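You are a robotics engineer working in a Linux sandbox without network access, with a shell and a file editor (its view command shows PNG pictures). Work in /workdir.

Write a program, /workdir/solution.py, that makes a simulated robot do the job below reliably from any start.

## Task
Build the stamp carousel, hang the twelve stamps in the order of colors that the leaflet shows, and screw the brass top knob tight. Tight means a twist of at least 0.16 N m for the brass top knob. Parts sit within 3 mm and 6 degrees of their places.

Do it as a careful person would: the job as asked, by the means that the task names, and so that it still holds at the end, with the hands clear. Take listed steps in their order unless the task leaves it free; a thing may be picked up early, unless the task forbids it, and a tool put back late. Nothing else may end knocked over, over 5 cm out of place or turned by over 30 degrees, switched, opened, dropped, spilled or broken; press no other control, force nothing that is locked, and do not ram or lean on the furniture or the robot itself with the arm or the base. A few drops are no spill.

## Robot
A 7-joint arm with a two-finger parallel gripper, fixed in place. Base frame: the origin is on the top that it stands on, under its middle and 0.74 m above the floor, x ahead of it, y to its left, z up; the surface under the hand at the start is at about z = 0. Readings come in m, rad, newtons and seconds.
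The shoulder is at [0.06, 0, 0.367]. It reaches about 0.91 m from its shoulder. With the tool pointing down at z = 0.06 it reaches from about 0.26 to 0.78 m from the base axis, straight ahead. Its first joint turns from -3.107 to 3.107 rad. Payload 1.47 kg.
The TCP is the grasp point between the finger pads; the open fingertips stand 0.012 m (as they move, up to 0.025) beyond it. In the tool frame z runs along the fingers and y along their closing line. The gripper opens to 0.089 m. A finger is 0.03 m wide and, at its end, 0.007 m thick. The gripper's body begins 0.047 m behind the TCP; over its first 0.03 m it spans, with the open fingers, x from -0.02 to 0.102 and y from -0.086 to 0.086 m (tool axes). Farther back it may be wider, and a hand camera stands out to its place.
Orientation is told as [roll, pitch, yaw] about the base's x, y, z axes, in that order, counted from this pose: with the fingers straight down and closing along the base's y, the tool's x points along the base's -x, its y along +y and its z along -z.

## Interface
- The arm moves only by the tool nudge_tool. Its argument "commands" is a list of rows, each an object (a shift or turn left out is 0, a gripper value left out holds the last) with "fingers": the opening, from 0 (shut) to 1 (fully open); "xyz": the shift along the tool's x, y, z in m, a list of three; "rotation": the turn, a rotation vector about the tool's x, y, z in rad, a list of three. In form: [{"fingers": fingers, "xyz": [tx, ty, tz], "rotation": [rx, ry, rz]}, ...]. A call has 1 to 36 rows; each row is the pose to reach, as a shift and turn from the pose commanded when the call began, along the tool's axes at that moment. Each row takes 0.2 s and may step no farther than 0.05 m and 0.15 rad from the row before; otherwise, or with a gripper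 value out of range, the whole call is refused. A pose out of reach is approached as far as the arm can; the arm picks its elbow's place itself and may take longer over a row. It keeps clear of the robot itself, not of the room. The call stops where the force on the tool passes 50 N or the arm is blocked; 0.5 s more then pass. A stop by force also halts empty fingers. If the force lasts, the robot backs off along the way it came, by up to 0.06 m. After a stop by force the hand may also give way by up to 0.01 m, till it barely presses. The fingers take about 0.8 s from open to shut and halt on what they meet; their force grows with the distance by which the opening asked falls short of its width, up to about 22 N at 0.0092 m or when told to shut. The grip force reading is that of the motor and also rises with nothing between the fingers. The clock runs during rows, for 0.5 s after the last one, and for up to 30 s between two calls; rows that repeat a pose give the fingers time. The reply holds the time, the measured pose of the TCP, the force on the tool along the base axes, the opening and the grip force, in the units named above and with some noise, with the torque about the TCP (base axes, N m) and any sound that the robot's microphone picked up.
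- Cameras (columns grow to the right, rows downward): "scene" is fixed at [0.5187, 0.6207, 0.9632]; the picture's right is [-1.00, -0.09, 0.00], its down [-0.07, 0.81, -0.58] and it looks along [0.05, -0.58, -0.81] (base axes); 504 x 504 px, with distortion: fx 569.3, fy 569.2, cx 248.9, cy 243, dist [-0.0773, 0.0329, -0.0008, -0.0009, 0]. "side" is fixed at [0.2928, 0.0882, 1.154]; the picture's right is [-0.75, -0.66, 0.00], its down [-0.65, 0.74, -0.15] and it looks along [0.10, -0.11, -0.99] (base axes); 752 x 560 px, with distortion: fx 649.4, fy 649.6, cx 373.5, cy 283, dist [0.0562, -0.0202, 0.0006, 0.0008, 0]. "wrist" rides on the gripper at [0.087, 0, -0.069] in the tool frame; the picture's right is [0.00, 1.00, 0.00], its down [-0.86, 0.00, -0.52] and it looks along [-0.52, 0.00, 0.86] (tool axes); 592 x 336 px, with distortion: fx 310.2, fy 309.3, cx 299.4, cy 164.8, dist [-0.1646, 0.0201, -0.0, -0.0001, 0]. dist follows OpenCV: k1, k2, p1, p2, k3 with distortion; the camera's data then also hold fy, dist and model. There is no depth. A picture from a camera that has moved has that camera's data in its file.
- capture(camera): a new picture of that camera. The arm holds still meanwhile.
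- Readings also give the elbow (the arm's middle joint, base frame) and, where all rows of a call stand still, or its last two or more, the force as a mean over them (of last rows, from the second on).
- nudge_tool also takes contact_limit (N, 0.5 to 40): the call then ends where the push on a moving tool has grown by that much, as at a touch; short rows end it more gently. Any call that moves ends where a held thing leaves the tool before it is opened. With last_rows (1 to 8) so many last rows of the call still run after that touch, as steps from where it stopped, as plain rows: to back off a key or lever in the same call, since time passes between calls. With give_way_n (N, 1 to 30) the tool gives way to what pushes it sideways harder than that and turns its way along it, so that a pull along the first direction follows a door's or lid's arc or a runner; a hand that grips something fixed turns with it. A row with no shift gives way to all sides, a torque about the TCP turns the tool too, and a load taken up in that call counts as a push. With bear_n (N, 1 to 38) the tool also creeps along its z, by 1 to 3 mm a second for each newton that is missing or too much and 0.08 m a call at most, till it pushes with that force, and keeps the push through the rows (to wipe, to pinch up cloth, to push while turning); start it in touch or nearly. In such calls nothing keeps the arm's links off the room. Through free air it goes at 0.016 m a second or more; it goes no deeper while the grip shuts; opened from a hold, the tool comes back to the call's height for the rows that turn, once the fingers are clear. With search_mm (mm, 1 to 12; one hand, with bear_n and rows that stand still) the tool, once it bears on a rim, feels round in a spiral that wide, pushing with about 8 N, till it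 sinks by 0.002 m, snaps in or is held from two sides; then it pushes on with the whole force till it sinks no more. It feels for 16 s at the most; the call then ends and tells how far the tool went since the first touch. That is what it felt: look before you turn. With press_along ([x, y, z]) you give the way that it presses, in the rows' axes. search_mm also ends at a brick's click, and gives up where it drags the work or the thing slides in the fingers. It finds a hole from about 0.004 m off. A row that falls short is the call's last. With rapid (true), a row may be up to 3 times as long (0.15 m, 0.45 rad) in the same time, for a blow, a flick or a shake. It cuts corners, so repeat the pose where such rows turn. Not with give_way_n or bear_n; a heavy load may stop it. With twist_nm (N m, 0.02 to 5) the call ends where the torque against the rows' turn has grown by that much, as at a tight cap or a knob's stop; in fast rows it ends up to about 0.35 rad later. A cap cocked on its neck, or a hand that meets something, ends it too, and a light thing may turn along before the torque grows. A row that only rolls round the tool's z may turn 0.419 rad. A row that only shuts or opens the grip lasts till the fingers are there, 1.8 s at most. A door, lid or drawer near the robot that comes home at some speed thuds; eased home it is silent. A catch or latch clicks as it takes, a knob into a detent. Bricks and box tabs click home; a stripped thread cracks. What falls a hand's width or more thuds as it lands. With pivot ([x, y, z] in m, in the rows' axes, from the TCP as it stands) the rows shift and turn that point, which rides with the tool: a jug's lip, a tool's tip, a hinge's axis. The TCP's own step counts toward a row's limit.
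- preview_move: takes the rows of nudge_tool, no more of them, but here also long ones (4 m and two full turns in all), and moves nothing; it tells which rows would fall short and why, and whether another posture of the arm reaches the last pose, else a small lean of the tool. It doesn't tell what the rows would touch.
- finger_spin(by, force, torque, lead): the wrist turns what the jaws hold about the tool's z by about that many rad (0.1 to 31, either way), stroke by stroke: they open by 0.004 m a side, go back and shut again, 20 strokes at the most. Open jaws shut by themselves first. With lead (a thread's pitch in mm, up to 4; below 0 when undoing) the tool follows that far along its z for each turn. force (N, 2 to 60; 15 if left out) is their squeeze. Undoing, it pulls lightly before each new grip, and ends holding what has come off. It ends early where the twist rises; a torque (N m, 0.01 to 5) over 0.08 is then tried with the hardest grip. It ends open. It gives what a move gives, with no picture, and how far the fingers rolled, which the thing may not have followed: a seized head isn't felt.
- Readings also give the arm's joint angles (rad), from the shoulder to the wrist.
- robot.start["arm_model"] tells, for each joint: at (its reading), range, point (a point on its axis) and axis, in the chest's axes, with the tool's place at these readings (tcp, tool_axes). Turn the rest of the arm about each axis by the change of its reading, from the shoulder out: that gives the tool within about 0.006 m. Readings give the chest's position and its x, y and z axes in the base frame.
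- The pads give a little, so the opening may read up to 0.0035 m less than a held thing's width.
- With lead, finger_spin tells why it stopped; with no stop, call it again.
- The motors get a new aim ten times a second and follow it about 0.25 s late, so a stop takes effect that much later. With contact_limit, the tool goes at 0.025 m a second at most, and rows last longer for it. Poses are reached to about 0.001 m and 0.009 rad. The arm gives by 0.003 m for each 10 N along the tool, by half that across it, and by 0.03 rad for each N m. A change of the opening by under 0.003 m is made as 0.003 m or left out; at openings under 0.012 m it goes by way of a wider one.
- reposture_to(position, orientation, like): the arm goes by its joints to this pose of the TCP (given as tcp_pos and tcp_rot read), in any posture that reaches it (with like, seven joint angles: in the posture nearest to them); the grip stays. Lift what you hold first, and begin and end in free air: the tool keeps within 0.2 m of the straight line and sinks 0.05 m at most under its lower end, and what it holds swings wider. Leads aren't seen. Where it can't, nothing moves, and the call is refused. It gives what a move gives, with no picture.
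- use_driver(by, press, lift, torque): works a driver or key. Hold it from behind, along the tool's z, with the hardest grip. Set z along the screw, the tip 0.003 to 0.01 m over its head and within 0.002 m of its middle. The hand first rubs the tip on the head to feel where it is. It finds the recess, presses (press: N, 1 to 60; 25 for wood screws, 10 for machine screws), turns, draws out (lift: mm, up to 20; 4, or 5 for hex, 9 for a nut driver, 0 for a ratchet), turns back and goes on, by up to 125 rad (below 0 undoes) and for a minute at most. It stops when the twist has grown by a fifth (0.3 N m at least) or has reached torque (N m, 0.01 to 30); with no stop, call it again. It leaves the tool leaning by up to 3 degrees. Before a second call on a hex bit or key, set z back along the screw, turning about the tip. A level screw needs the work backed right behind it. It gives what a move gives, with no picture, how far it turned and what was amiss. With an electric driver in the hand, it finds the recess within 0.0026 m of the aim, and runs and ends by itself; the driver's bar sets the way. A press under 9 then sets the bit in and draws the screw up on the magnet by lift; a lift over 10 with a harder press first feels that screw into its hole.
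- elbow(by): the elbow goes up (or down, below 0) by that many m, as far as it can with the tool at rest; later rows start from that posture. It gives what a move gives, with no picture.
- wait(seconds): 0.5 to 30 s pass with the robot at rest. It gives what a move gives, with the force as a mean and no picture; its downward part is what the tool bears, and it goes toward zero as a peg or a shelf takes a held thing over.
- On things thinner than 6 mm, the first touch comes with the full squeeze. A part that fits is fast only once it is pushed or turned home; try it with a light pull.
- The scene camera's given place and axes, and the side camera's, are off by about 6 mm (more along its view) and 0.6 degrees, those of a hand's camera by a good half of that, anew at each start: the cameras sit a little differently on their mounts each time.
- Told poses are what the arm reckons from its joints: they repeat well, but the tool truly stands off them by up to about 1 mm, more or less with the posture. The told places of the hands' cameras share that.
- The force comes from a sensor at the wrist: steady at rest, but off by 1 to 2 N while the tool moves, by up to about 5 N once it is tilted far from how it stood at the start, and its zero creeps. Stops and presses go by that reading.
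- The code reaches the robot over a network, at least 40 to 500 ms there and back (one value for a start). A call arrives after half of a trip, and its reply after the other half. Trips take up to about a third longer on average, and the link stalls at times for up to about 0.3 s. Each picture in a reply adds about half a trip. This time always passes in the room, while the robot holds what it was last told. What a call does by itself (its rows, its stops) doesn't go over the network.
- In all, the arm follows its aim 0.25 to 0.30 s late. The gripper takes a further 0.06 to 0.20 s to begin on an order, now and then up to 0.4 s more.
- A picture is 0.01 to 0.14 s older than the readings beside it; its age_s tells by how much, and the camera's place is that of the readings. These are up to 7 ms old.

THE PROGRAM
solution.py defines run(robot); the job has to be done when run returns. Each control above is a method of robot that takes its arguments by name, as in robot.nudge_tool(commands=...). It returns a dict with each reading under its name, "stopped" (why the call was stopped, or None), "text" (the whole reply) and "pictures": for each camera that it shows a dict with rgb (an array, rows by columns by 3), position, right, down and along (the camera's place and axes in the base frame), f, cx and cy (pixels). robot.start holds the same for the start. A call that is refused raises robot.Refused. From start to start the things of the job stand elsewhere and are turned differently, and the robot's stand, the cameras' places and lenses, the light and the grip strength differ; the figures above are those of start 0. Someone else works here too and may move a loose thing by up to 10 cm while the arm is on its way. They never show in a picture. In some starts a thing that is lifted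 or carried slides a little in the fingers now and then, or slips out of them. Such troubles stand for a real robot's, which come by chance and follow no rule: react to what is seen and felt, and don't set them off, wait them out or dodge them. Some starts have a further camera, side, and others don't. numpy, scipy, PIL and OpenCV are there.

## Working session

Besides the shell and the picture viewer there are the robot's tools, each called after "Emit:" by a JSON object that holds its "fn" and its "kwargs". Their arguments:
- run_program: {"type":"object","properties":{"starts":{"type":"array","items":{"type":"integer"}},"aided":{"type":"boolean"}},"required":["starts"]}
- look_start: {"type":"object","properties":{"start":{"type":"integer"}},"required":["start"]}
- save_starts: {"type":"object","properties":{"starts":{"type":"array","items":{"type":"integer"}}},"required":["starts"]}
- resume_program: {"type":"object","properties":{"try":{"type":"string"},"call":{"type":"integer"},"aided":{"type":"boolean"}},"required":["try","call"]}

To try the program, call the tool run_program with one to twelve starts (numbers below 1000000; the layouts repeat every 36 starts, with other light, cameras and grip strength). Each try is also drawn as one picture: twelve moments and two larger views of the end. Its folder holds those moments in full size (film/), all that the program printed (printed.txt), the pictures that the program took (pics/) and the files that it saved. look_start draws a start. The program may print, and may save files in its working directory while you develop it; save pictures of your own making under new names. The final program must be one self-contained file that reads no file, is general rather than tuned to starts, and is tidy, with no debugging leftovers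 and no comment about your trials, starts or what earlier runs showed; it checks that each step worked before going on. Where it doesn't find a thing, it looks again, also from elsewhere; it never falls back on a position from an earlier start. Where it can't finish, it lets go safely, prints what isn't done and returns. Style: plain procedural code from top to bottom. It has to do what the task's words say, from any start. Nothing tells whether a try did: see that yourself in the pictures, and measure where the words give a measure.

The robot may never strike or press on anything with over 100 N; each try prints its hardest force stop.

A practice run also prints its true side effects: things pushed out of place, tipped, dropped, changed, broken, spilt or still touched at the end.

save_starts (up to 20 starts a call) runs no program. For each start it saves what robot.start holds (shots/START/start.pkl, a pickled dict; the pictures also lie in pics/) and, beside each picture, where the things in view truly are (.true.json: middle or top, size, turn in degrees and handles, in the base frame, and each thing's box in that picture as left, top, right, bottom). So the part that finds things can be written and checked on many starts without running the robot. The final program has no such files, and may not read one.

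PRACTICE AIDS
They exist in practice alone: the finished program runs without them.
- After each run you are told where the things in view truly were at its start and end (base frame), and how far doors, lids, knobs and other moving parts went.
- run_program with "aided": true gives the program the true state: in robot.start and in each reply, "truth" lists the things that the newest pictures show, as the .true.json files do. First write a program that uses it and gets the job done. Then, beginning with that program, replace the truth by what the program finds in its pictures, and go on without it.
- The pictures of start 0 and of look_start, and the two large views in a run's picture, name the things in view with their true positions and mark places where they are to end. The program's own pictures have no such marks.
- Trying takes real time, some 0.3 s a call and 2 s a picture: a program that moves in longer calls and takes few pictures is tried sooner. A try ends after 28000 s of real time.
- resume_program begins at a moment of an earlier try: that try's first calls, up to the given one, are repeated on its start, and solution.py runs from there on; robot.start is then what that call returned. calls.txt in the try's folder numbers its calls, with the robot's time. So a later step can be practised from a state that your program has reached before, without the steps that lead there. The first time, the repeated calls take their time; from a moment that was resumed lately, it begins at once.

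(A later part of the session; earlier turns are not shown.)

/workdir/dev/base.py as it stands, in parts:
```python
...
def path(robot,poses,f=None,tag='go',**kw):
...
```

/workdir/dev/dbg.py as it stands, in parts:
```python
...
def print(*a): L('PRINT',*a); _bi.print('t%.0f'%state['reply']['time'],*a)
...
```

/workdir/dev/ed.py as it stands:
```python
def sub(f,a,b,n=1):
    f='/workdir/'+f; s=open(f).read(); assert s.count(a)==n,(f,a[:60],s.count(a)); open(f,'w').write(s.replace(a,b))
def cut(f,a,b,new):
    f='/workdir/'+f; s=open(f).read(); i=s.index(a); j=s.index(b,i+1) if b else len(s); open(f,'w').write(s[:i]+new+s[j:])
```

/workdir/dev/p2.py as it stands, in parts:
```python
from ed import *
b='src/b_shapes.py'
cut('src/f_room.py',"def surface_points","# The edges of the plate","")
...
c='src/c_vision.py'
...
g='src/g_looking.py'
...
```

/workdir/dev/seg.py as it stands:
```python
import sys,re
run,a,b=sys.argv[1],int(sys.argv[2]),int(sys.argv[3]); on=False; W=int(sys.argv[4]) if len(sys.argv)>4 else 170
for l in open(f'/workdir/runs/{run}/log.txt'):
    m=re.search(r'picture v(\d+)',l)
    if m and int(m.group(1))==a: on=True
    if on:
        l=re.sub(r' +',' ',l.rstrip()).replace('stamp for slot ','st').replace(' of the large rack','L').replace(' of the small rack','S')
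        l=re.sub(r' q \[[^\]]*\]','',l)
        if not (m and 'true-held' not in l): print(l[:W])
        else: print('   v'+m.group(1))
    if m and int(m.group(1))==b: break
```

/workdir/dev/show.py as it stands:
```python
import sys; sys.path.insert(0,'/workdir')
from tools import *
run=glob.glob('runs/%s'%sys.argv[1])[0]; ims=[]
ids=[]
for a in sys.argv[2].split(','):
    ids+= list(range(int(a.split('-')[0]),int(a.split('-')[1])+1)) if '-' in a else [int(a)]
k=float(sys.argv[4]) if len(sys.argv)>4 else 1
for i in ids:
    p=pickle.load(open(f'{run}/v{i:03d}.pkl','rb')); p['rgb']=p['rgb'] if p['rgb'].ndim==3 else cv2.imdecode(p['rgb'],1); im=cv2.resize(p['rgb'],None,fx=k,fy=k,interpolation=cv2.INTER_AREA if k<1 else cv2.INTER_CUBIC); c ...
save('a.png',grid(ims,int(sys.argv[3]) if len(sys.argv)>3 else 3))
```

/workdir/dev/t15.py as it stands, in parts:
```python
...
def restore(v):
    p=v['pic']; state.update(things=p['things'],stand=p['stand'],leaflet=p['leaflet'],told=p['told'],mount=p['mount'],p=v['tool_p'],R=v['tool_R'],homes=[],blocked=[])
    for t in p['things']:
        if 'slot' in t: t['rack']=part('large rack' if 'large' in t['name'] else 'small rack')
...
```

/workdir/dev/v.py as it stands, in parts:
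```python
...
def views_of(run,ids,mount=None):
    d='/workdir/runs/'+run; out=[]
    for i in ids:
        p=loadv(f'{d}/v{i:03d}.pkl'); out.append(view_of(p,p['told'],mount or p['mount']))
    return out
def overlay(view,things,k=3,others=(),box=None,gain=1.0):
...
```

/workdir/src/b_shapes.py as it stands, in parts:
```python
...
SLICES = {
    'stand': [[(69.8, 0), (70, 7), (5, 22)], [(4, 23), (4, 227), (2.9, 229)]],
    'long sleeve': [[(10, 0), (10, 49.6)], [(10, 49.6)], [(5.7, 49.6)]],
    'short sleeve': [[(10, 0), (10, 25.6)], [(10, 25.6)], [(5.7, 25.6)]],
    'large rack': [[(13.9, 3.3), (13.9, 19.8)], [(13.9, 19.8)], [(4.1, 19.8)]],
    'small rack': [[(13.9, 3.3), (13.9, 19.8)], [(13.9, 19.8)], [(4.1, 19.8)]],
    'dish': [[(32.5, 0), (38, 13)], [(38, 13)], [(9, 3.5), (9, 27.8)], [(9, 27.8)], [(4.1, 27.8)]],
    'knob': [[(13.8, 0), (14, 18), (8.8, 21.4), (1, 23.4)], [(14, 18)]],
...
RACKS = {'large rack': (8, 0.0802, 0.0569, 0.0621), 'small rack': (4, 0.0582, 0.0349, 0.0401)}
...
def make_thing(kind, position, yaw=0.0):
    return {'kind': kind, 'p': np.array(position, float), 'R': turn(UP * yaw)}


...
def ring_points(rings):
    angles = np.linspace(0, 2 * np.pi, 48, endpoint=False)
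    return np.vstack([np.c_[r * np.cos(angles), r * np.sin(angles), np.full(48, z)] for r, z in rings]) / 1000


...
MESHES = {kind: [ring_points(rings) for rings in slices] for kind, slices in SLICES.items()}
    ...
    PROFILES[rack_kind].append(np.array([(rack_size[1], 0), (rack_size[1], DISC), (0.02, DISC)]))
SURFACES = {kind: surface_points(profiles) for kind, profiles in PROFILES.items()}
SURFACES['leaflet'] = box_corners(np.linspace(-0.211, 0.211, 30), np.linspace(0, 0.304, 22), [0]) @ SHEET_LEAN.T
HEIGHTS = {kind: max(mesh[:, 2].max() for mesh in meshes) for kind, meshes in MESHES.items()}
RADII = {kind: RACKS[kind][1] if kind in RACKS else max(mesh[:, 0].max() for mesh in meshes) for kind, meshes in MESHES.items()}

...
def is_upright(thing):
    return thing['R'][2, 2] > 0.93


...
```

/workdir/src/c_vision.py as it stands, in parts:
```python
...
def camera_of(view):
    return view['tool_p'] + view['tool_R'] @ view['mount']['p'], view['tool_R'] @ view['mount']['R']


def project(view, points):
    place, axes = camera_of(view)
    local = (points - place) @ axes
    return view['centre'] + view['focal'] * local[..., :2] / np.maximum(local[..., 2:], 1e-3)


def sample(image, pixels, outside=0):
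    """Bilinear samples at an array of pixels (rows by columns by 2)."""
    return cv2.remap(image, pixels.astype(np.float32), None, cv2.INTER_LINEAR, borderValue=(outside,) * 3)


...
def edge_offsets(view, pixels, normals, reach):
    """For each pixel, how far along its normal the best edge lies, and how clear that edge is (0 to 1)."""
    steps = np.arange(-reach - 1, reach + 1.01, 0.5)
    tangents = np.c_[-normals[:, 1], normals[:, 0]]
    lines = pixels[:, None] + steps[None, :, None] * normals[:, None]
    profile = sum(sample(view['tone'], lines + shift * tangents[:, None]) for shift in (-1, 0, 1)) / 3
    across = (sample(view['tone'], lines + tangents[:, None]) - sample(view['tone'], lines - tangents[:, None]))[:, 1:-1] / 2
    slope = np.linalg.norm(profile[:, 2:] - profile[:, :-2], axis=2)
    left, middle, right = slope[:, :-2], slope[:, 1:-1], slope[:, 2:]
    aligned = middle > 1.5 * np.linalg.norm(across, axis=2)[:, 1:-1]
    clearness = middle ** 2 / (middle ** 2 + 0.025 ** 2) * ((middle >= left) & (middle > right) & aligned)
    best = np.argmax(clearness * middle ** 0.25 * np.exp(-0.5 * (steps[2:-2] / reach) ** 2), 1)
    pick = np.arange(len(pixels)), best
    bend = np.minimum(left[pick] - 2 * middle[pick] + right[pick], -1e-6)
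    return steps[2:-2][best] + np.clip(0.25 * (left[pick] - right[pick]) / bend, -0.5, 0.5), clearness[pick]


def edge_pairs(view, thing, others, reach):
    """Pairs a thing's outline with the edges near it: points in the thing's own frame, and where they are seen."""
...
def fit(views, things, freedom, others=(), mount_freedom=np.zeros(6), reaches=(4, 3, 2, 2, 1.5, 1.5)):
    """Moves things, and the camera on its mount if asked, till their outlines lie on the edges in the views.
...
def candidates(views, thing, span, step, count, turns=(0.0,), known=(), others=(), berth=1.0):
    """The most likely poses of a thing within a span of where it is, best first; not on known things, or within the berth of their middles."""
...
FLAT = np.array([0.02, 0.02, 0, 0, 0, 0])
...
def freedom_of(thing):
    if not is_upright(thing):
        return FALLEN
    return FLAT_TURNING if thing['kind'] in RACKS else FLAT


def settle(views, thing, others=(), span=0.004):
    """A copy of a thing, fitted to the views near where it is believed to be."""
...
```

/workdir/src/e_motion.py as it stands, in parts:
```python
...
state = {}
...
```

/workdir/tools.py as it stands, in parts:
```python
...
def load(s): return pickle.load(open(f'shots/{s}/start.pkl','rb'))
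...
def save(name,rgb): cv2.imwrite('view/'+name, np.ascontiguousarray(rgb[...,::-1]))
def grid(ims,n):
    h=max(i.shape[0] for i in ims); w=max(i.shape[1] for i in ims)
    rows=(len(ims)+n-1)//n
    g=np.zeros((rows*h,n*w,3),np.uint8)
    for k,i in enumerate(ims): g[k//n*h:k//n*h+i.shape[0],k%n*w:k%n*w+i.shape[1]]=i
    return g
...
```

View /workdir/view/a.png

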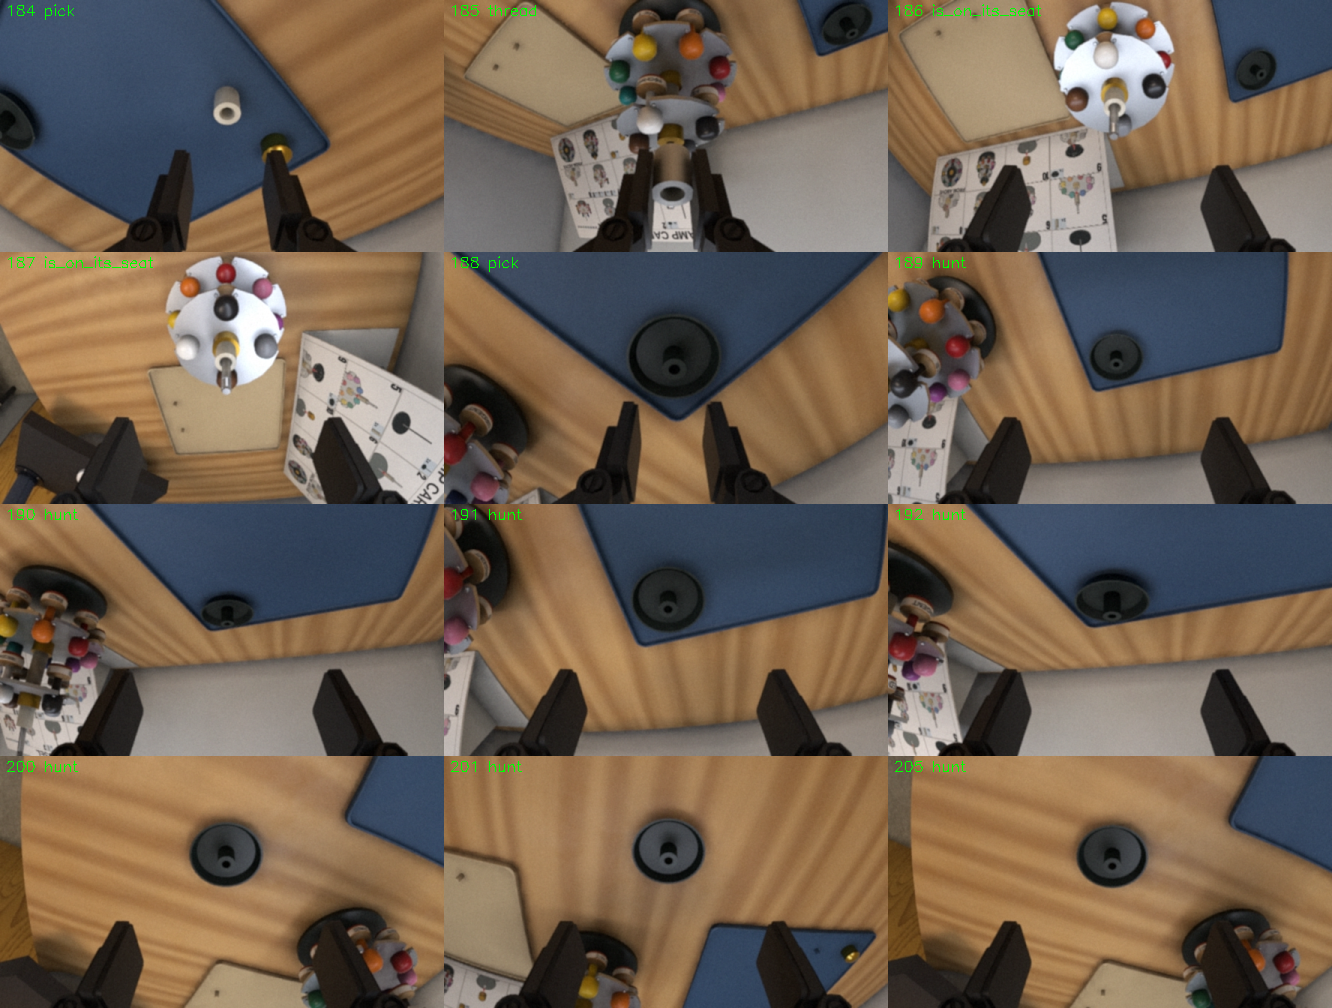

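```bash
cd /workdir && python dev/seg.py 017_start33 194 200 230 | head -50; cd dev; cat > t38.py <<'EOF'
from t15 import *
vs=views_of('017_start33',(200,201,206,207)); restore(vs[0]); g=make_thing('dish',[0.421,0.234,0.0])
f=settle(vs,g,(),0.012); print(f['p'],f['match'])
ims=[cv2.resize(overlay(v,[f],6,(),'auto',1.6),(420,420)) for v in vs[:3]]
vs=views_of('017_start33',(188,191,192)); g=make_thing('dish',[0.758,0.128,0.004]); f=settle(vs,g,(),0.012); print(f['p'],f['match'])
ims+=[cv2.resize(overlay(v,[f],6,(),'auto',2.5),(420,420)) for v in vs]
TL.save('a.png',TL.grid(ims,3))
EOF
python t38.py
```

```text
   v194
>> has_stayed
<< has_stayed stand seen: 0.5260 [ 0.0002 -0.0007 0. ]
 [694] nudge8 t1558 [0.5339, 0.0274, 0.286] [0.0, -0.06, -1.35] F [0.3, -0.3, -0.6] w 0.018
 [695] nudge2 t1560 [0.5337, 0.0278, 0.2743] [-0.0, -0.05, -1.35] F [0.2, 0.0, 0.0] w 0.018
>> lower_to_seat 0.1880
 [696] nudge13 t1562 [0.5339, 0.0277, 0.2605] [0.0, -0.05, -1.35] F [0.1, 0.0, 0.5] w 0.018 stopped in row 5: touch
 [697] nudge25 t1567 [0.5349, 0.0278, 0.2606] [0.0, -0.05, -1.35] F [-0.7, -0.2, 5.3] w 0.018
 [698] wait0 t1568 [0.535, 0.0278, 0.2606] [0.0, -0.05, -1.35] F [-0.7, -0.2, 5.4] w 0.018
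 [699] nudge1 t1569 [0.535, 0.0278, 0.2606] [0.0, -0.05, -1.35] F [-0.6, -0.1, 5.4] w 0.018
 [700] nudge10 t1571 [0.5347, 0.0276, 0.2601] [-0.0, -0.05, -1.34] F [0.1, 0.5, -0.4] w 0.018 stopped in row 3: touch
 [701] nudge1 t1579 [0.5337, 0.0226, 0.2171] [-0.0, -0.05, -1.34] F [0.2, 0.5, 1.1] w 0.018 the tool went since the first touch: [-0.0009, -0.0048, -0.0421] stopped in row 1: it sank and bears again, or is held from two sides; the
<< lower_to_seat True
 [702] nudge17 t1583 [0.5338, 0.0228, 0.295] [-0.0, -0.05, -1.34] F [0.2, 0.1, -0.5] w 0.018
>> put_down
 [703] nudge14 t1587 [0.4182, 0.2239, 0.0657] [0.0, -0.05, -1.04] F [0.0, -0.1, -0.3] w 0.018
 [704] nudge12 t1590 [0.4189, 0.2239, 0.0301] [0.0, -0.05, -1.04] F [0.3, 0.1, 0.3] w 0.018 stopped in row 12: touch
>>> release table
 [705] nudge1 t1591 [0.4189, 0.2241, 0.0301] [-0.0, -0.06, -1.04] F [0.2, 0.1, 0.7] w 0.0293
 [706] nudge6 t1593 [0.4163, 0.2261, 0.0899] [-0.0, -0.06, -1.04] F [-0.1, -0.1, 0.2] w 0.0293
<<< release seat seen: -0.0067 [-0.0001 -0.0047 0.1813]
>> measure_rod
 [707] nudge10 t1596 [0.5239, 0.0449, 0.3068] [-0.0, -0.05, -1.04] F [-0.1, 0.2, 0.3] w 0.0888
   v195
 [709] nudge12 t1599 [0.5489, 0.0408, 0.3077] [-0.0, -0.05, -2.45] F [0.3, -0.1, 0.3] w 0.0888
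   v196
<< measure_rod rod seen: 0.6867 0.6447 [-0.0002 0. 0. ] [0.5337 0.0273 0. ]
PRINT Trying again: the dish didn't go down to its seat.
> is_on_its_seat dish@[0.4189 0.2238 0. ]
< is_on_its_seat False
> thread dish@[0.4189 0.2238 0. ]
>> fetch dish@[0.4189 0.2238 0. ]
>>> pick dish@[0.4189 0.2238 0. ]
>>>> plan_grasp dish@[0.4189 0.2238 0. ]
<<<< plan_grasp {'cost': 0.015, 'yaw': -1.092, 'lean': 0.0, 'opening': 0.034, 'room': 0.042}
 [711] nudge13 t1604 [0.4184, 0.2232, 0.109] [0.0, -0.0, -1.09] F [0.2, 0.1, 0.5] w 0.034
   v197
 [713] nudge16 t1608 [0.4179, 0.2283, 0.0354] [-0.0, 0.01, -1.1] F [0.2, -0.2, 0.4] w 0.034
 [714] nudge1 t1609 [0.4179, 0.2283, 0.0353] [-0.0, 0.01, -1.1] F [0.3, 0.0, 0.3] w 0.018
>>>> lift
 [715] nudge6 t1611 [0.4173, 0.2281, 0.0967] [-0.0, 0.01, -1.1] F [0.1, 0.3, 0.1] w 0.0 stopped in row 6: the held thing left the tool; the commanded pose is now the measured one
PRINT Trying again: the dish slipped out of the fingers.
 [716] nudge1 t1612 [0.4173, 0.228, 0.0966] [-0.0, 0.01, -1.1] F [0.0, 0.0, 0.1] w 0.034
 [717] nudge5 t1614 [0.4172, 0.2279, 0.1367] [-0.0, 0.01, -1.1] F [0.3, -0.1, 0.1] w 0.034
> is_on_its_seat dish@[0.4174 0.2276 0.0614]
< is_on_its_seat False part seen: 0.5481 [ 0.004 0.0011 -0. ]
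> thread dish@[0.4174 0.2276 0.0614]
>> fetch dish@[0.4174 0.2276 0.0614]
>>> pick dish@[0.4174 0.2276 0.0614]
>>>> hunt dish@[0.4174 0.2276 0.0614]
[0.422  0.2287 0.    ] 0.27580118
[0.756 0.129 0.004] 0.45191094
```

View /workdir/view/a.png

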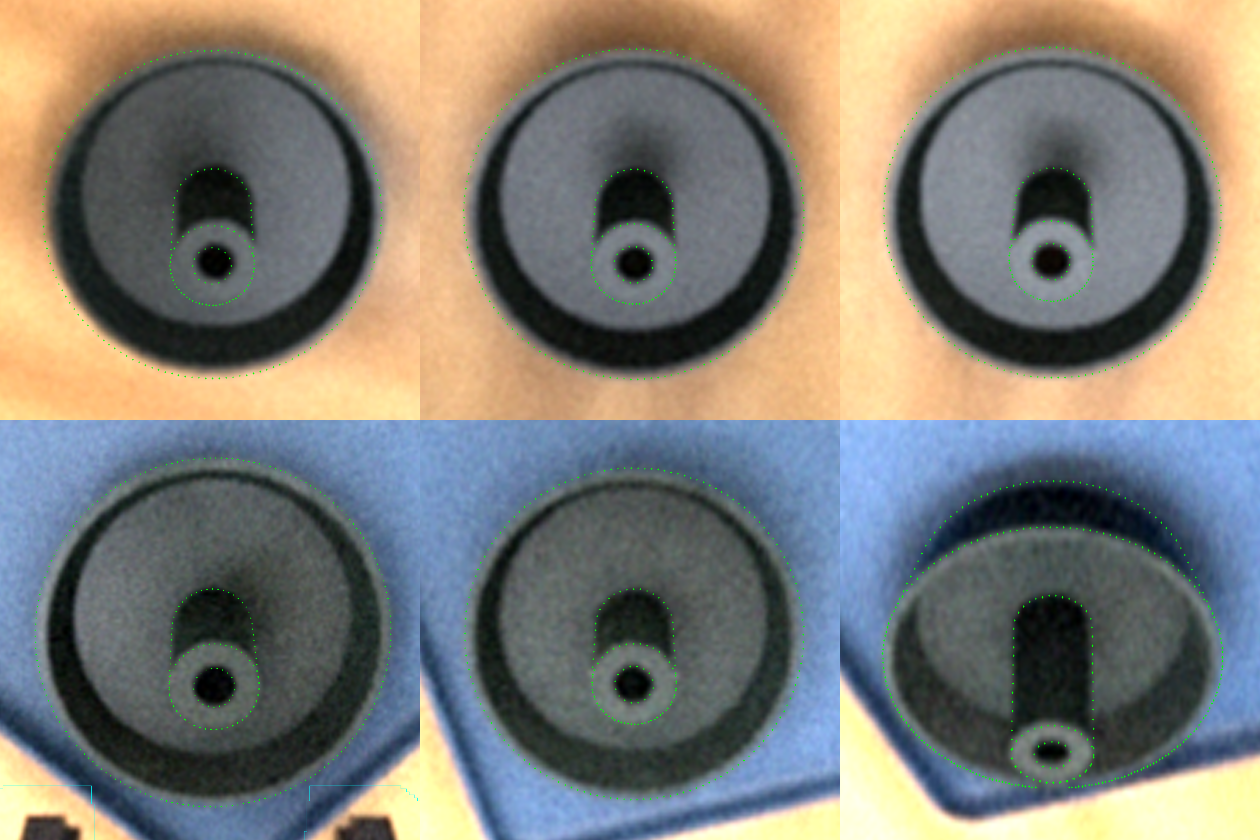

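```bash
cd /workdir/dev && cat > t39.py <<'EOF'
from t15 import *
import itertools
def set_dish(sl):
    SLICES['dish']=sl; MESHES['dish']=[ring_points(r) for r in sl]
HUB=[[(9, 3.5), (9, 27.8)], [(9, 27.8)], [(4.1, 27.8)]]
sets=[('017_start33',(200,201,206,207),[0.422,0.2287,0]),('017_start33',(188,191,192,193),[0.756,0.129,0.004]),('016_start55',(95,98,99,100),[0.643,-0.454,0.004]),('017_start45',(216,217,218),[0.635,0.119,0.004])]
rs=np.arange(28,42,0.25)
for run,ids,p in sets:
    vs=views_of(run,ids); set_dish(HUB); f=settle(vs,make_thing('dish',p),(),0.006); fit(vs,[f],np.array([.02,.02,.005,0,0,0]),reaches=(2,1.5,1.5)); print(run,f['p'],f['match'])
    for v in vs[:3]:
        eye=camera_of(v)[0]-f['p']; a0=np.arctan2(eye[1],eye[0]); line_=''
        for name,z,a in (('far13',.013,np.pi),('side13',.013,np.pi/2),('side13',.013,-np.pi/2),('near13',.013,0),('far3',.0035,np.pi),('side3',.0035,np.pi/2),('side3',.0035,-np.pi/2)):
            an=a0+a+np.linspace(-.25,.25,15); pts=f['p']+np.stack([np.outer(rs,np.cos(an))/1e3,np.outer(rs,np.sin(an))/1e3,np.full((len(rs),15),z)],-1)
            t=sample(v['tone'],project(v,pts)).mean(1); g=np.linalg.norm(t[2:]-t[:-2],axis=1); sg=np.sign((t[2:]-t[:-2]).sum(1))
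            pk=[k for k in range(1,len(g)-1) if g[k]>g[k-1] and g[k]>=g[k+1] and g[k]>0.008]
            line_+=' | '+name+' '+' '.join('%.1f%s'%(rs[k+1],'+' if sg[k]>0 else '-') for k in pk)
        print(line_)
EOF
python t39.py
```

```text
017_start33 [ 0.4227  0.2286 -0.0016] 0.70984715
 | far13 36.5+ | side13 29.2- 37.2+ | side13 29.8- 35.5+ | near13 34.0- 36.0+ | far3 31.5- | side3 31.0- 37.8+ | side3 31.8- 36.8+
 | far13 35.8+ | side13 29.2- 35.5+ | side13 30.0- 35.5+ | near13 34.0- 36.0+ 38.2- | far3 31.5- | side3 31.5- 36.8+ | side3 31.5- 36.8+ 37.5+
 | far13 35.8+ | side13 30.0- 35.8+ | side13 29.8- 35.2+ | near13 34.0- 36.0+ 38.0- | far3 31.8- | side3 31.5- 37.0+ | side3 31.2- 36.5+
017_start33 [0.7561 0.1286 0.0029] 0.77265376
 | far13 31.2+ 35.8+ | side13 29.2- 32.2+ 33.0+ 35.5+ 38.2- | side13 36.0+ 38.0- 39.8+ 40.5+ | near13 31.8+ 34.0- 35.8+ 38.0- 40.0+ | far3 30.8- 37.0+ | side3 31.2- 33.5+ 37.2+ | side3 31.2- 37.8+ 40.0-
 | far13 36.2+ | side13 29.5- 35.5+ | side13 29.2- 35.8+ | near13 33.8- 35.8+ 37.8- | far3 31.0- | side3 31.2- 36.8+ | side3 31.0- 37.2+
 | far13 29.0+ 34.2- 35.8- | side13 29.2- 35.8+ 38.8- 40.8- | side13 29.5- 35.5+ | near13 34.2+ 37.5- 41.0- | far3 29.2+ 30.8+ 32.8+ 34.0+ 34.5+ 37.5- 38.8- 39.5- 41.2- | side3 31.0- 33.5+ 38.5+ | side3 30.5- 33.5+ 34.8+ 35.5+ 38.2+
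016_start55 [ 0.6429 -0.4545  0.0034] 0.72213745
 | far13 29.8+ 31.2+ 32.2+ 35.8+ 38.8- | side13 29.5- 33.0+ 35.8+ | side13 29.5- 35.8+ | near13 32.5- 35.5+ 37.8- 41.2+ | far3 31.5- 34.8+ 37.2+ 40.8+ | side3 31.2- 37.5+ | side3 31.2- 33.5+ 37.2+
 | far13 35.5+ 40.5- | side13 30.2- 31.0- 35.5+ 41.0- | side13 29.0- 35.8+ | near13 35.5+ 38.2- 40.8+ | far3 33.0- 33.8- | side3 31.0- 33.8+ 36.5+ 37.2+ | side3 31.5- 37.8+
 | far13 35.2+ 35.8+ | side13 28.5- 35.8+ 41.0- | side13 28.5- 29.2- 35.8+ | near13 35.5+ 38.2- 40.8+ | far3 33.0- 34.0- | side3 31.2- 34.8+ 36.0+ 37.2+ | side3 31.0- 35.5+ 37.2+ 38.5+
017_start45 [0.6347 0.1182 0.0024] 0.76562506
 | far13 35.5+ 39.0- | side13 30.0- 35.8+ 38.5- | side13 29.2- 35.5+ 38.0- | near13 34.2- 36.0+ 38.0- 40.5+ | far3 31.5- | side3 31.8- 36.8+ 40.0- | side3 31.0- 36.5+ 40.0-
 | far13 35.5+ 38.8- | side13 29.0- 29.8- 35.5+ | side13 29.5- 35.5+ | near13 34.5- 36.0+ 38.0- 40.8+ | far3 31.0- | side3 31.2- 36.8+ | side3 31.2- 36.5+
 | far13 30.2+ 36.0+ | side13 29.2- 32.8+ 35.8+ 38.2- | side13 28.8- 33.2+ 35.8+ 38.0+ | near13 34.2- 35.8+ 38.0- | far3 30.8- 37.0+ | side3 31.5- 33.5+ 37.2+ 40.2- | side3 31.0- 37.5+
```

```bash
cd /workdir/dev && cat > t40.py <<'EOF'
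from t15 import *
def set_dish(sl):
    SLICES['dish']=sl; MESHES['dish']=[ring_points(r) for r in sl]
def HUB(h): return [[(9, 3.5), (9, h)], [(9, h)], [(4.1, h)]]
models={'old':[[(32.5, 0), (38, 13)], [(38, 13)]]+HUB(27.8),'rim':[[(35.7,12.5)]]+HUB(27.),'rim+floor':[[(35.7,12.5)],[(31.3,2.5)]]+HUB(27.)}
res={k:[] for k in models}
for run in sorted(glob.glob('runs/01[67]_start*')):
    run=os.path.basename(run); log=open(f'runs/{run}/log.txt').read(); import re
    m=re.search(r'pick dish@\[([^\]]*)\][\s\S]*?picture v(\d+)',log)
    if not m: continue
    p=np.array(m.group(1).split(),float); close=views_of(run,[int(m.group(2))]); wide=views_of(run,range(1,9),close[0]['mount']); restore(close[0]); s=run
    known=[t for t in pickle.load(open(f'runs/{run}/v012.pkl','rb'))['things'] if t['kind'] in RACKS]+[state['stand']]
    for k,sl in models.items():
        set_dish(sl); c=settle(close,make_thing('dish',p),(),0.012)
        f=candidates(wide,make_thing('dish',[*state['stand']['p'][:2],0.004]),0.55,0.004,5,known=known) 
        for t in f: fit(wide,[t],FLAT,known)
        f.sort(key=lambda t:-t['match']-t['score']); d=np.linalg.norm(f[0]['p']-c['p'])
        s+=' | %s close %.2f wide %.2f next %.2f d%.4f'%(k,c['match'],f[0]['match'],max(t['match'] for t in f[1:]),d)
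    print(s,flush=True)
EOF
time python t40.py
```

```text
016_start45 | old close 0.65 wide 0.51 next 0.25 d0.0004 | rim close 0.89 wide 0.85 next 0.31 d0.0001 | rim+floor close 0.92 wide 0.85 next 0.23 d0.0001
016_start51 | old close 0.63 wide 0.52 next 0.23 d0.0006 | rim close 0.85 wide 0.80 next 0.32 d0.0003 | rim+floor close 0.89 wide 0.81 next 0.24 d0.0002
016_start52 | old close 0.70 wide 0.57 next 0.26 d0.0012 | rim close 0.91 wide 0.86 next 0.33 d0.0011 | rim+floor close 0.94 wide 0.88 next 0.23 d0.0011
016_start53 | old close 0.66 wide 0.63 next 0.33 d0.0002 | rim close 0.91 wide 0.91 next 0.32 d0.0001 | rim+floor close 0.91 wide 0.91 next 0.25 d0.0002
016_start55 | old close 0.36 wide 0.47 next 0.31 d0.0037 | rim close 0.83 wide 0.83 next 0.29 d0.0005 | rim+floor close 0.88 wide 0.82 next 0.24 d0.0006
016_start57 | old close 0.63 wide 0.51 next 0.30 d0.0016 | rim close 0.86 wide 0.85 next 0.32 d0.0006 | rim+floor close 0.90 wide 0.86 next 0.28 d0.0007
016_start58 | old close 0.72 wide 0.57 next 0.26 d0.0008 | rim close 0.89 wide 0.87 next 0.34 d0.0006 | rim+floor close 0.92 wide 0.88 next 0.25 d0.0005
016_start59 | old close 0.63 wide 0.53 next 0.22 d0.0003 | rim close 0.88 wide 0.83 next 0.26 d0.0004 | rim+floor close 0.92 wide 0.85 next 0.19 d0.0004
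016_start61 | old close 0.80 wide 0.60 next 0.31 d0.0007 | rim close 0.87 wide 0.86 next 0.34 d0.0005 | rim+floor close 0.91 wide 0.86 next 0.26 d0.0004
016_start62 | old close 0.70 wide 0.59 next 0.30 d0.0006 | rim close 0.90 wide 0.88 next 0.30 d0.0005 | rim+floor close 0.92 wide 0.89 next 0.22 d0.0005
016_start63 | old close 0.65 wide 0.61 next 0.26 d0.0003 | rim close 0.91 wide 0.83 next 0.32 d0.0004 | rim+floor close 0.93 wide 0.85 next 0.25 d0.0003
017_start1 | old close 0.71 wide 0.56 next 0.31 d0.0007 | rim close 0.87 wide 0.88 next 0.35 d0.0005 | rim+floor close 0.91 wide 0.89 next 0.25 d0.0004
017_start28 | old close 0.67 wide 0.50 next 0.26 d0.0020 | rim close 0.91 wide 0.86 next 0.30 d0.0009 | rim+floor close 0.93 wide 0.88 next 0.22 d0.0008
017_start29 | old close 0.60 wide 0.49 next 0.27 d0.0015 | rim close 0.86 wide 0.82 next 0.28 d0.0015 | rim+floor close 0.90 wide 0.84 next 0.20 d0.0016
017_start30 | old close 0.58 wide 0.49 next 0.26 d0.0012 | rim close 0.87 wide 0.80 next 0.27 d0.0007 | rim+floor close 0.90 wide 0.82 next 0.20 d0.0007
017_start31 | old close 0.66 wide 0.45 next 0.26 d0.0008 | rim close 0.90 wide 0.84 next 0.30 d0.0006 | rim+floor close 0.93 wide 0.85 next 0.21 d0.0007
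017_start32 | old close 0.49 wide 0.44 next 0.28 d0.0008 | rim close 0.83 wide 0.84 next 0.29 d0.0002 | rim+floor close 0.88 wide 0.83 next 0.22 d0.0000
017_start33 | old close 0.37 wide 0.44 next 0.28 d0.0039 | rim close 0.89 wide 0.82 next 0.32 d0.0008 | rim+floor close 0.91 wide 0.82 next 0.24 d0.0007
017_start45 | old close 0.67 wide 0.47 next 0.25 d0.0004 | rim close 0.91 wide 0.85 next 0.27 d0.0001 | rim+floor close 0.93 wide 0.86 next 0.23 d0.0001
017_start50 | old close 0.66 wide 0.48 next 0.26 d0.0022 | rim close 0.84 wide 0.83 next 0.30 d0.0010 | rim+floor close 0.89 wide 0.83 next 0.23 d0.0011
017_start55 | old close 0.46 wide 0.46 next 0.32 d0.0029 | rim close 0.89 wide 0.83 next 0.33 d0.0010 | rim+floor close 0.84 wide 0.82 next 0.24 d0.0010
017_start62 | old close 0.67 wide 0.58 next 0.29 d0.0006 | rim close 0.89 wide 0.89 next 0.31 d0.0003 | rim+floor close 0.92 wide 0.89 next 0.22 d0.0003
real	2m22.568s
user	2m22.606s
sys	0m0.725s
```

```bash
cd /workdir/dev && cat > p4.py <<'EOF'
from ed import *
B='src/b_shapes.py'
sub(B,"'dish': [[(32.5, 0), (38, 13)], [(38, 13)], [(9, 3.5), (9, 27.8)], [(9, 27.8)], [(4.1, 27.8)]],","'dish': [[(35.7, 12.5)], [(31.3, 2.5)], [(9, 3.5), (9, 27)], [(9, 27)], [(4.1, 27)]],")
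sub(B,"SURFACES = {kind: surface","PROFILES['dish'].append(np.array([(0.0325, 0), (0.038, 0.013)]))\nSURFACES = {kind: surface")
sub(B,"RADII = {kind: RACKS[kind][1] if kind in RACKS else max(mesh[:, 0].max() for mesh in meshes) for kind, meshes in MESHES.items()}","RADII = {kind: points[:, 0].max() for kind, points in SURFACES.items()}")
EOF
python p4.py; cat > t41.py <<'EOF'
from t15 import *
import re
def set_stamp(sl):
    SLICES['stamp']=sl; MESHES['stamp']=[ring_points(r) for r in sl]
FOOT=[(14, 0), (15.2, 3.3), (15.1, 11.8)]; NECK=[(4.7, 13.5), (4.7, 35)]; HEAD=[(10.6, 35.6), (11.7, 40.5), (11.7, 48), (9.7, 53), (6, 55.3)]
def grow(H,d): return [(r+d,z) for r,z in H]
models={'old':[FOOT,NECK,HEAD],'wood':[FOOT[1:],NECK,HEAD],'wood+.3':[FOOT[1:],NECK,grow(HEAD,.3)],'wood4+.3':[[(15,4),(15,11.8)],NECK,grow(HEAD,.3)],'wood3+.5':[[(15,3),(15,11.8)],NECK,grow(HEAD,.5)],'old+.3':[FOOT,NECK,grow(HEAD,.3)]}
data={'pick':[],'lying':[],'close':[]}
for run in sorted(glob.glob('runs/017_start*')):
    run=os.path.basename(run); log=open(f'runs/{run}/log.txt').read()
    for m in list(re.finditer(r'plan_grasp stamp[^@]*@\[([^\]]*)\][\s\S]*?picture v(\d+)',log))[:40]:
        p=np.array(m.group(1).split(),float); v=views_of(run,[int(m.group(2))])[0]
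        t=min(v['pic']['things'],key=lambda t:np.linalg.norm(t['p']-p)); 
        if t['kind']!='stamp' or v['pic']['tag']!='pick' or np.linalg.norm(t['p']-p)>0.002: continue
        data['pick' if is_upright(t) else 'lying'].append(([v],t,[o for o in v['pic']['things'] if o['where']=='table' and o is not t]))
for run,ids,p in (('32',(36,37),[.275,-.3215]),('32',(38,39),[.275,-.3215]),('32',(222,223),[.231,-.189]),('33',(170,171),[.304,-.12]),('55',(69,70),[.126,-.297]),('1',(49,50),[.068,-.419])):
    data['close'].append((views_of('017_start'+run,ids),make_thing('stamp',[*p,.004]),[]))
for k,sl in models.items():
    set_stamp(sl); s=k
    for name,L in data.items():
        M=[];offs=[[],[],[]]
        for vs,t,oth in L[::2 if name=='pick' else 1]:
            f=dict(t); fit(vs,[f],freedom_of(f),oth); M.append(f['match'])
            for v in vs:
                pr=edge_pairs(v,f,oth,2); z=pr['own'][:,2]
                for j,sel in enumerate((z<.0125,(z>.0125)&(z<.0353),z>.0353)):
                    w=pr['clearness'][sel]>0.4; offs[j]+=list(pr['offsets'][sel][w])
        s+=' | %s n%d min %.2f p10 %.2f med %.2f off '%(name,len(M),min(M),np.percentile(M,10),np.median(M))+' '.join('%.2f'%np.median(o) for o in offs)
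    print(s,flush=True)
EOF
time python t41.py
```

```text
old | pick n82 min 0.18 p10 0.63 med 0.75 off -0.04 -0.29 -0.02 | lying n42 min 0.20 p10 0.33 med 0.76 off -0.03 0.17 0.02 | close n6 min 0.49 p10 0.51 med 0.59 off -0.23 0.18 0.43
wood | pick n82 min 0.15 p10 0.63 med 0.74 off -0.11 -0.23 -0.03 | lying n42 min 0.19 p10 0.35 med 0.69 off 0.02 0.18 0.02 | close n6 min 0.49 p10 0.51 med 0.60 off -0.19 0.16 0.44
wood+.3 | pick n82 min 0.32 p10 0.60 med 0.74 off -0.10 -0.21 -0.42 | lying n42 min 0.20 p10 0.37 med 0.65 off 0.03 0.19 -0.19 | close n6 min 0.50 p10 0.54 med 0.67 off -0.22 0.08 0.12
wood4+.3 | pick n82 min 0.13 p10 0.63 med 0.75 off 0.10 -0.24 -0.41 | lying n42 min 0.20 p10 0.32 med 0.64 off 0.23 0.18 -0.23 | close n6 min 0.51 p10 0.54 med 0.68 off 0.01 -0.01 0.14
wood3+.5 | pick n82 min 0.13 p10 0.53 med 0.67 off -0.01 -0.16 -0.67 | lying n42 min 0.20 p10 0.35 med 0.62 off 0.08 0.22 -0.31 | close n6 min 0.52 p10 0.57 med 0.71 off -0.16 0.04 -0.13
old+.3 | pick n82 min 0.29 p10 0.59 med 0.73 off -0.04 -0.26 -0.42 | lying n42 min 0.19 p10 0.32 med 0.75 off -0.02 0.17 -0.20 | close n6 min 0.50 p10 0.55 med 0.67 off -0.25 0.10 0.10
real	0m19.735s
user	0m17.923s
sys	0m1.532s
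```

```bash
cd /workdir && python dev/show.py 017_start33 22,23,24,42,84,85 3 0.75; cp view/a.png view/b.png; python dev/show.py 017_start45 61-64,69,70 3 0.75; python dev/seg.py 017_start45 45 52 200 | head -60
```

```text
   v045
<<<< hunt part seen: 0.7478 [-0.0001 -0.0001 0. ] stray 1 seen: stamp@[ 0.2611 -0.2302 0.0191] 0.8857 stamp@[ 0.2613 -0.2302 0.0195] 0.7979 [-0.8053 0.5861 -0.089 ] colour seen: 0.2009 st2L
>>>> plan_grasp st2L@[ 0.2613 -0.2302 0.0195]
<<<< plan_grasp {'cost': 15.936, 'yaw': 2.712, 'lean': -0.15, 'opening': 0.035, 'room': 0.01}
 [192] nudge14 t482 [0.2137, -0.198, 0.1068] [-0.0, 0.15, 2.7] F [0.4, -0.4, 0.4] w 0.0353
   v046
 [194] nudge16 t486 [0.2239, -0.2034, 0.033] [0.0, 0.15, 2.72] F [0.5, -0.7, 0.5] w 0.0353
 [195] nudge1 t488 [0.2244, -0.2039, 0.0331] [0.0, 0.15, 2.72] F [0.4, -0.5, 0.7] w 0.0251
>>>> lift
 [196] nudge6 t491 [0.2246, -0.2038, 0.0987] [0.0, 0.15, 2.72] F [0.6, -0.7, 0.2] w 0.0251
<<<< lift part seen: 0.8493 [ 0.0004 -0.0001 0.0002]
<<< pick True
>>> put_down
 [197] nudge2 t493 [0.2241, -0.2038, 0.1354] [0.0, 0.15, 2.72] F [0.6, -0.6, 0.2] w 0.0251
>>>> restore_posture
 REFUSED reposture_to it found no way there; nothing moved
 [198] nudge31 t496 [0.346, -0.0912, 0.1392] [0.0, 0.08, -2.22] F [0.9, -0.4, 0.1] w 0.0251 out of reach, approached as far as the arm can: row 11 (row 11: joint 7 at its end (1 is at the shoulder); s
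 [199] nudge2 t498 [0.3456, -0.0912, 0.1721] [0.0, 0.09, -2.22] F [0.7, -0.3, 0.2] w 0.0251
>>>> restore_posture
 REFUSED reposture_to it found no way there; nothing moved
 [200] nudge21 t499 [0.3477, -0.0863, 0.1719] [0.0, 0.09, -2.19] F [0.5, -0.6, 0.2] w 0.0251 out of reach, approached as far as the arm can: row 1 (row 1: joint 6, 7 at its end (1 is at the shoulder);
 [201] nudge1 t500 [0.3475, -0.0859, 0.1975] [0.0, 0.09, -2.19] F [0.7, -0.7, 0.6] w 0.0251
>>>> restore_posture
 REFUSED reposture_to it found no way there; nothing moved
 [202] nudge20 t502 [0.3486, -0.0834, 0.1973] [0.0, 0.08, -2.18] F [0.4, -0.5, 0.3] w 0.0251 out of reach, approached as far as the arm can: row 1 (row 1: joint 6, 7 at its end (1 is at the shoulder);
PRINT Trying again: the arm can't get to where it has to be.
> insert_stamp st2L@[0.0424 0. 0.0203] 2.3000
>> fetch st2L@[0.0424 0. 0.0203]
>>> put_down
 [203] nudge1 t504 [0.3487, -0.0824, 0.2218] [0.0, 0.08, -2.18] F [0.5, -0.3, 0.6] w 0.0251
>>>> restore_posture
 REFUSED reposture_to it found no way there; nothing moved
 [204] nudge23 t506 [0.348, -0.0809, 0.2215] [0.0, 0.08, -2.17] F [0.4, -0.6, 0.3] w 0.0251 out of reach, approached as far as the arm can: row 1 (row 1: joint 6, 7 at its end (1 is at the shoulder); 
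 [205] nudge1 t507 [0.3482, -0.0797, 0.2471] [0.01, 0.08, -2.18] F [1.0, -0.6, 0.1] w 0.0251
>>>> restore_posture
 REFUSED reposture_to it found no way there; nothing moved
 [206] nudge23 t508 [0.348, -0.0799, 0.2466] [0.01, 0.08, -2.18] F [0.6, -0.5, 0.4] w 0.0251 out of reach, approached as far as the arm can: row 1 (row 1: joint 6, 7 at its end (1 is at the shoulder);
 [207] nudge1 t509 [0.3472, -0.0785, 0.2606] [0.01, 0.08, -2.18] F [0.6, -0.5, 0.4] w 0.0251 out of reach, approached as far as the arm can: row 1 (row 1: joint 6, 7 at its end (1 is at the shoulder);
>>>> restore_posture
 REFUSED reposture_to it found no way there; nothing moved
 [208] nudge23 t511 [0.3476, -0.0748, 0.2602] [0.01, 0.08, -2.17] F [0.6, -0.2, 0.7] w 0.0251 out of reach, approached as far as the arm can: row 1 (row 1: joint 6, 7 at its end (1 is at the shoulder)
PRINT Trying again: the arm can't get to where it has to be.
> insert_stamp st2L@[0.0424 0. 0.0203] 2.3000
>> fetch st2L@[0.0424 0. 0.0203]
>>> put_down
 [209] nudge1 t513 [0.3468, -0.0739, 0.2725] [0.02, 0.08, -2.17] F [0.5, -0.2, 0.3] w 0.0251 out of reach, approached as far as the arm can: row 1 (row 1: joint 6, 7 at its end (1 is at the shoulder);
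>>>> restore_posture
 REFUSED reposture_to it found no way there; nothing moved
 [210] nudge16 t518 [0.3178, 0.2259, 0.0586] [-0.0, 0.18, 2.65] F [0.3, -0.4, 0.5] w 0.0251
 [211] nudge12 t520 [0.3186, 0.2249, 0.0292] [-0.0, 0.18, 2.65] F [0.6, -0.6, 0.9] w 0.0251 stopped in row 10: touch
>>>> release table
 [212] nudge1 t522 [0.3187, 0.2249, 0.0291] [-0.0, 0.18, 2.65] F [0.5, -0.4, 0.6] w 0.0343
 [213] nudge6 t524 [0.3097, 0.2291, 0.0888] [-0.0, 0.18, 2.65] F [0.7, -0.4, 0.5] w 0.0343
>>> pick st2L@[0.3586 0.2037 0.0164]
>>>> plan_grasp st2L@[0.3586 0.2037 0.0164]
<<<< plan_grasp {'cost': 8.071, 'yaw': 2.648, 'lean': -0.85, 'opening': 0.035, 'room': 0.02}
 [214] nudge2 t525 [0.3095, 0.23, 0.1316] [-0.0, 0.18, 2.65] F [0.7, -0.3, 0.6] w 0.0343
>>>> restore_posture
 [215] repos0 t530 [0.3101, 0.2303, 0.1318] [-0.0, 0.18, 2.65] F [0.7, -0.3, 0.5] w 0.0343
 [216] nudge8 t532 [0.2604, 0.2562, 0.0789] [0.01, 0.85, 2.65] F [1.0, -0.6, 0.1] w 0.0343
```

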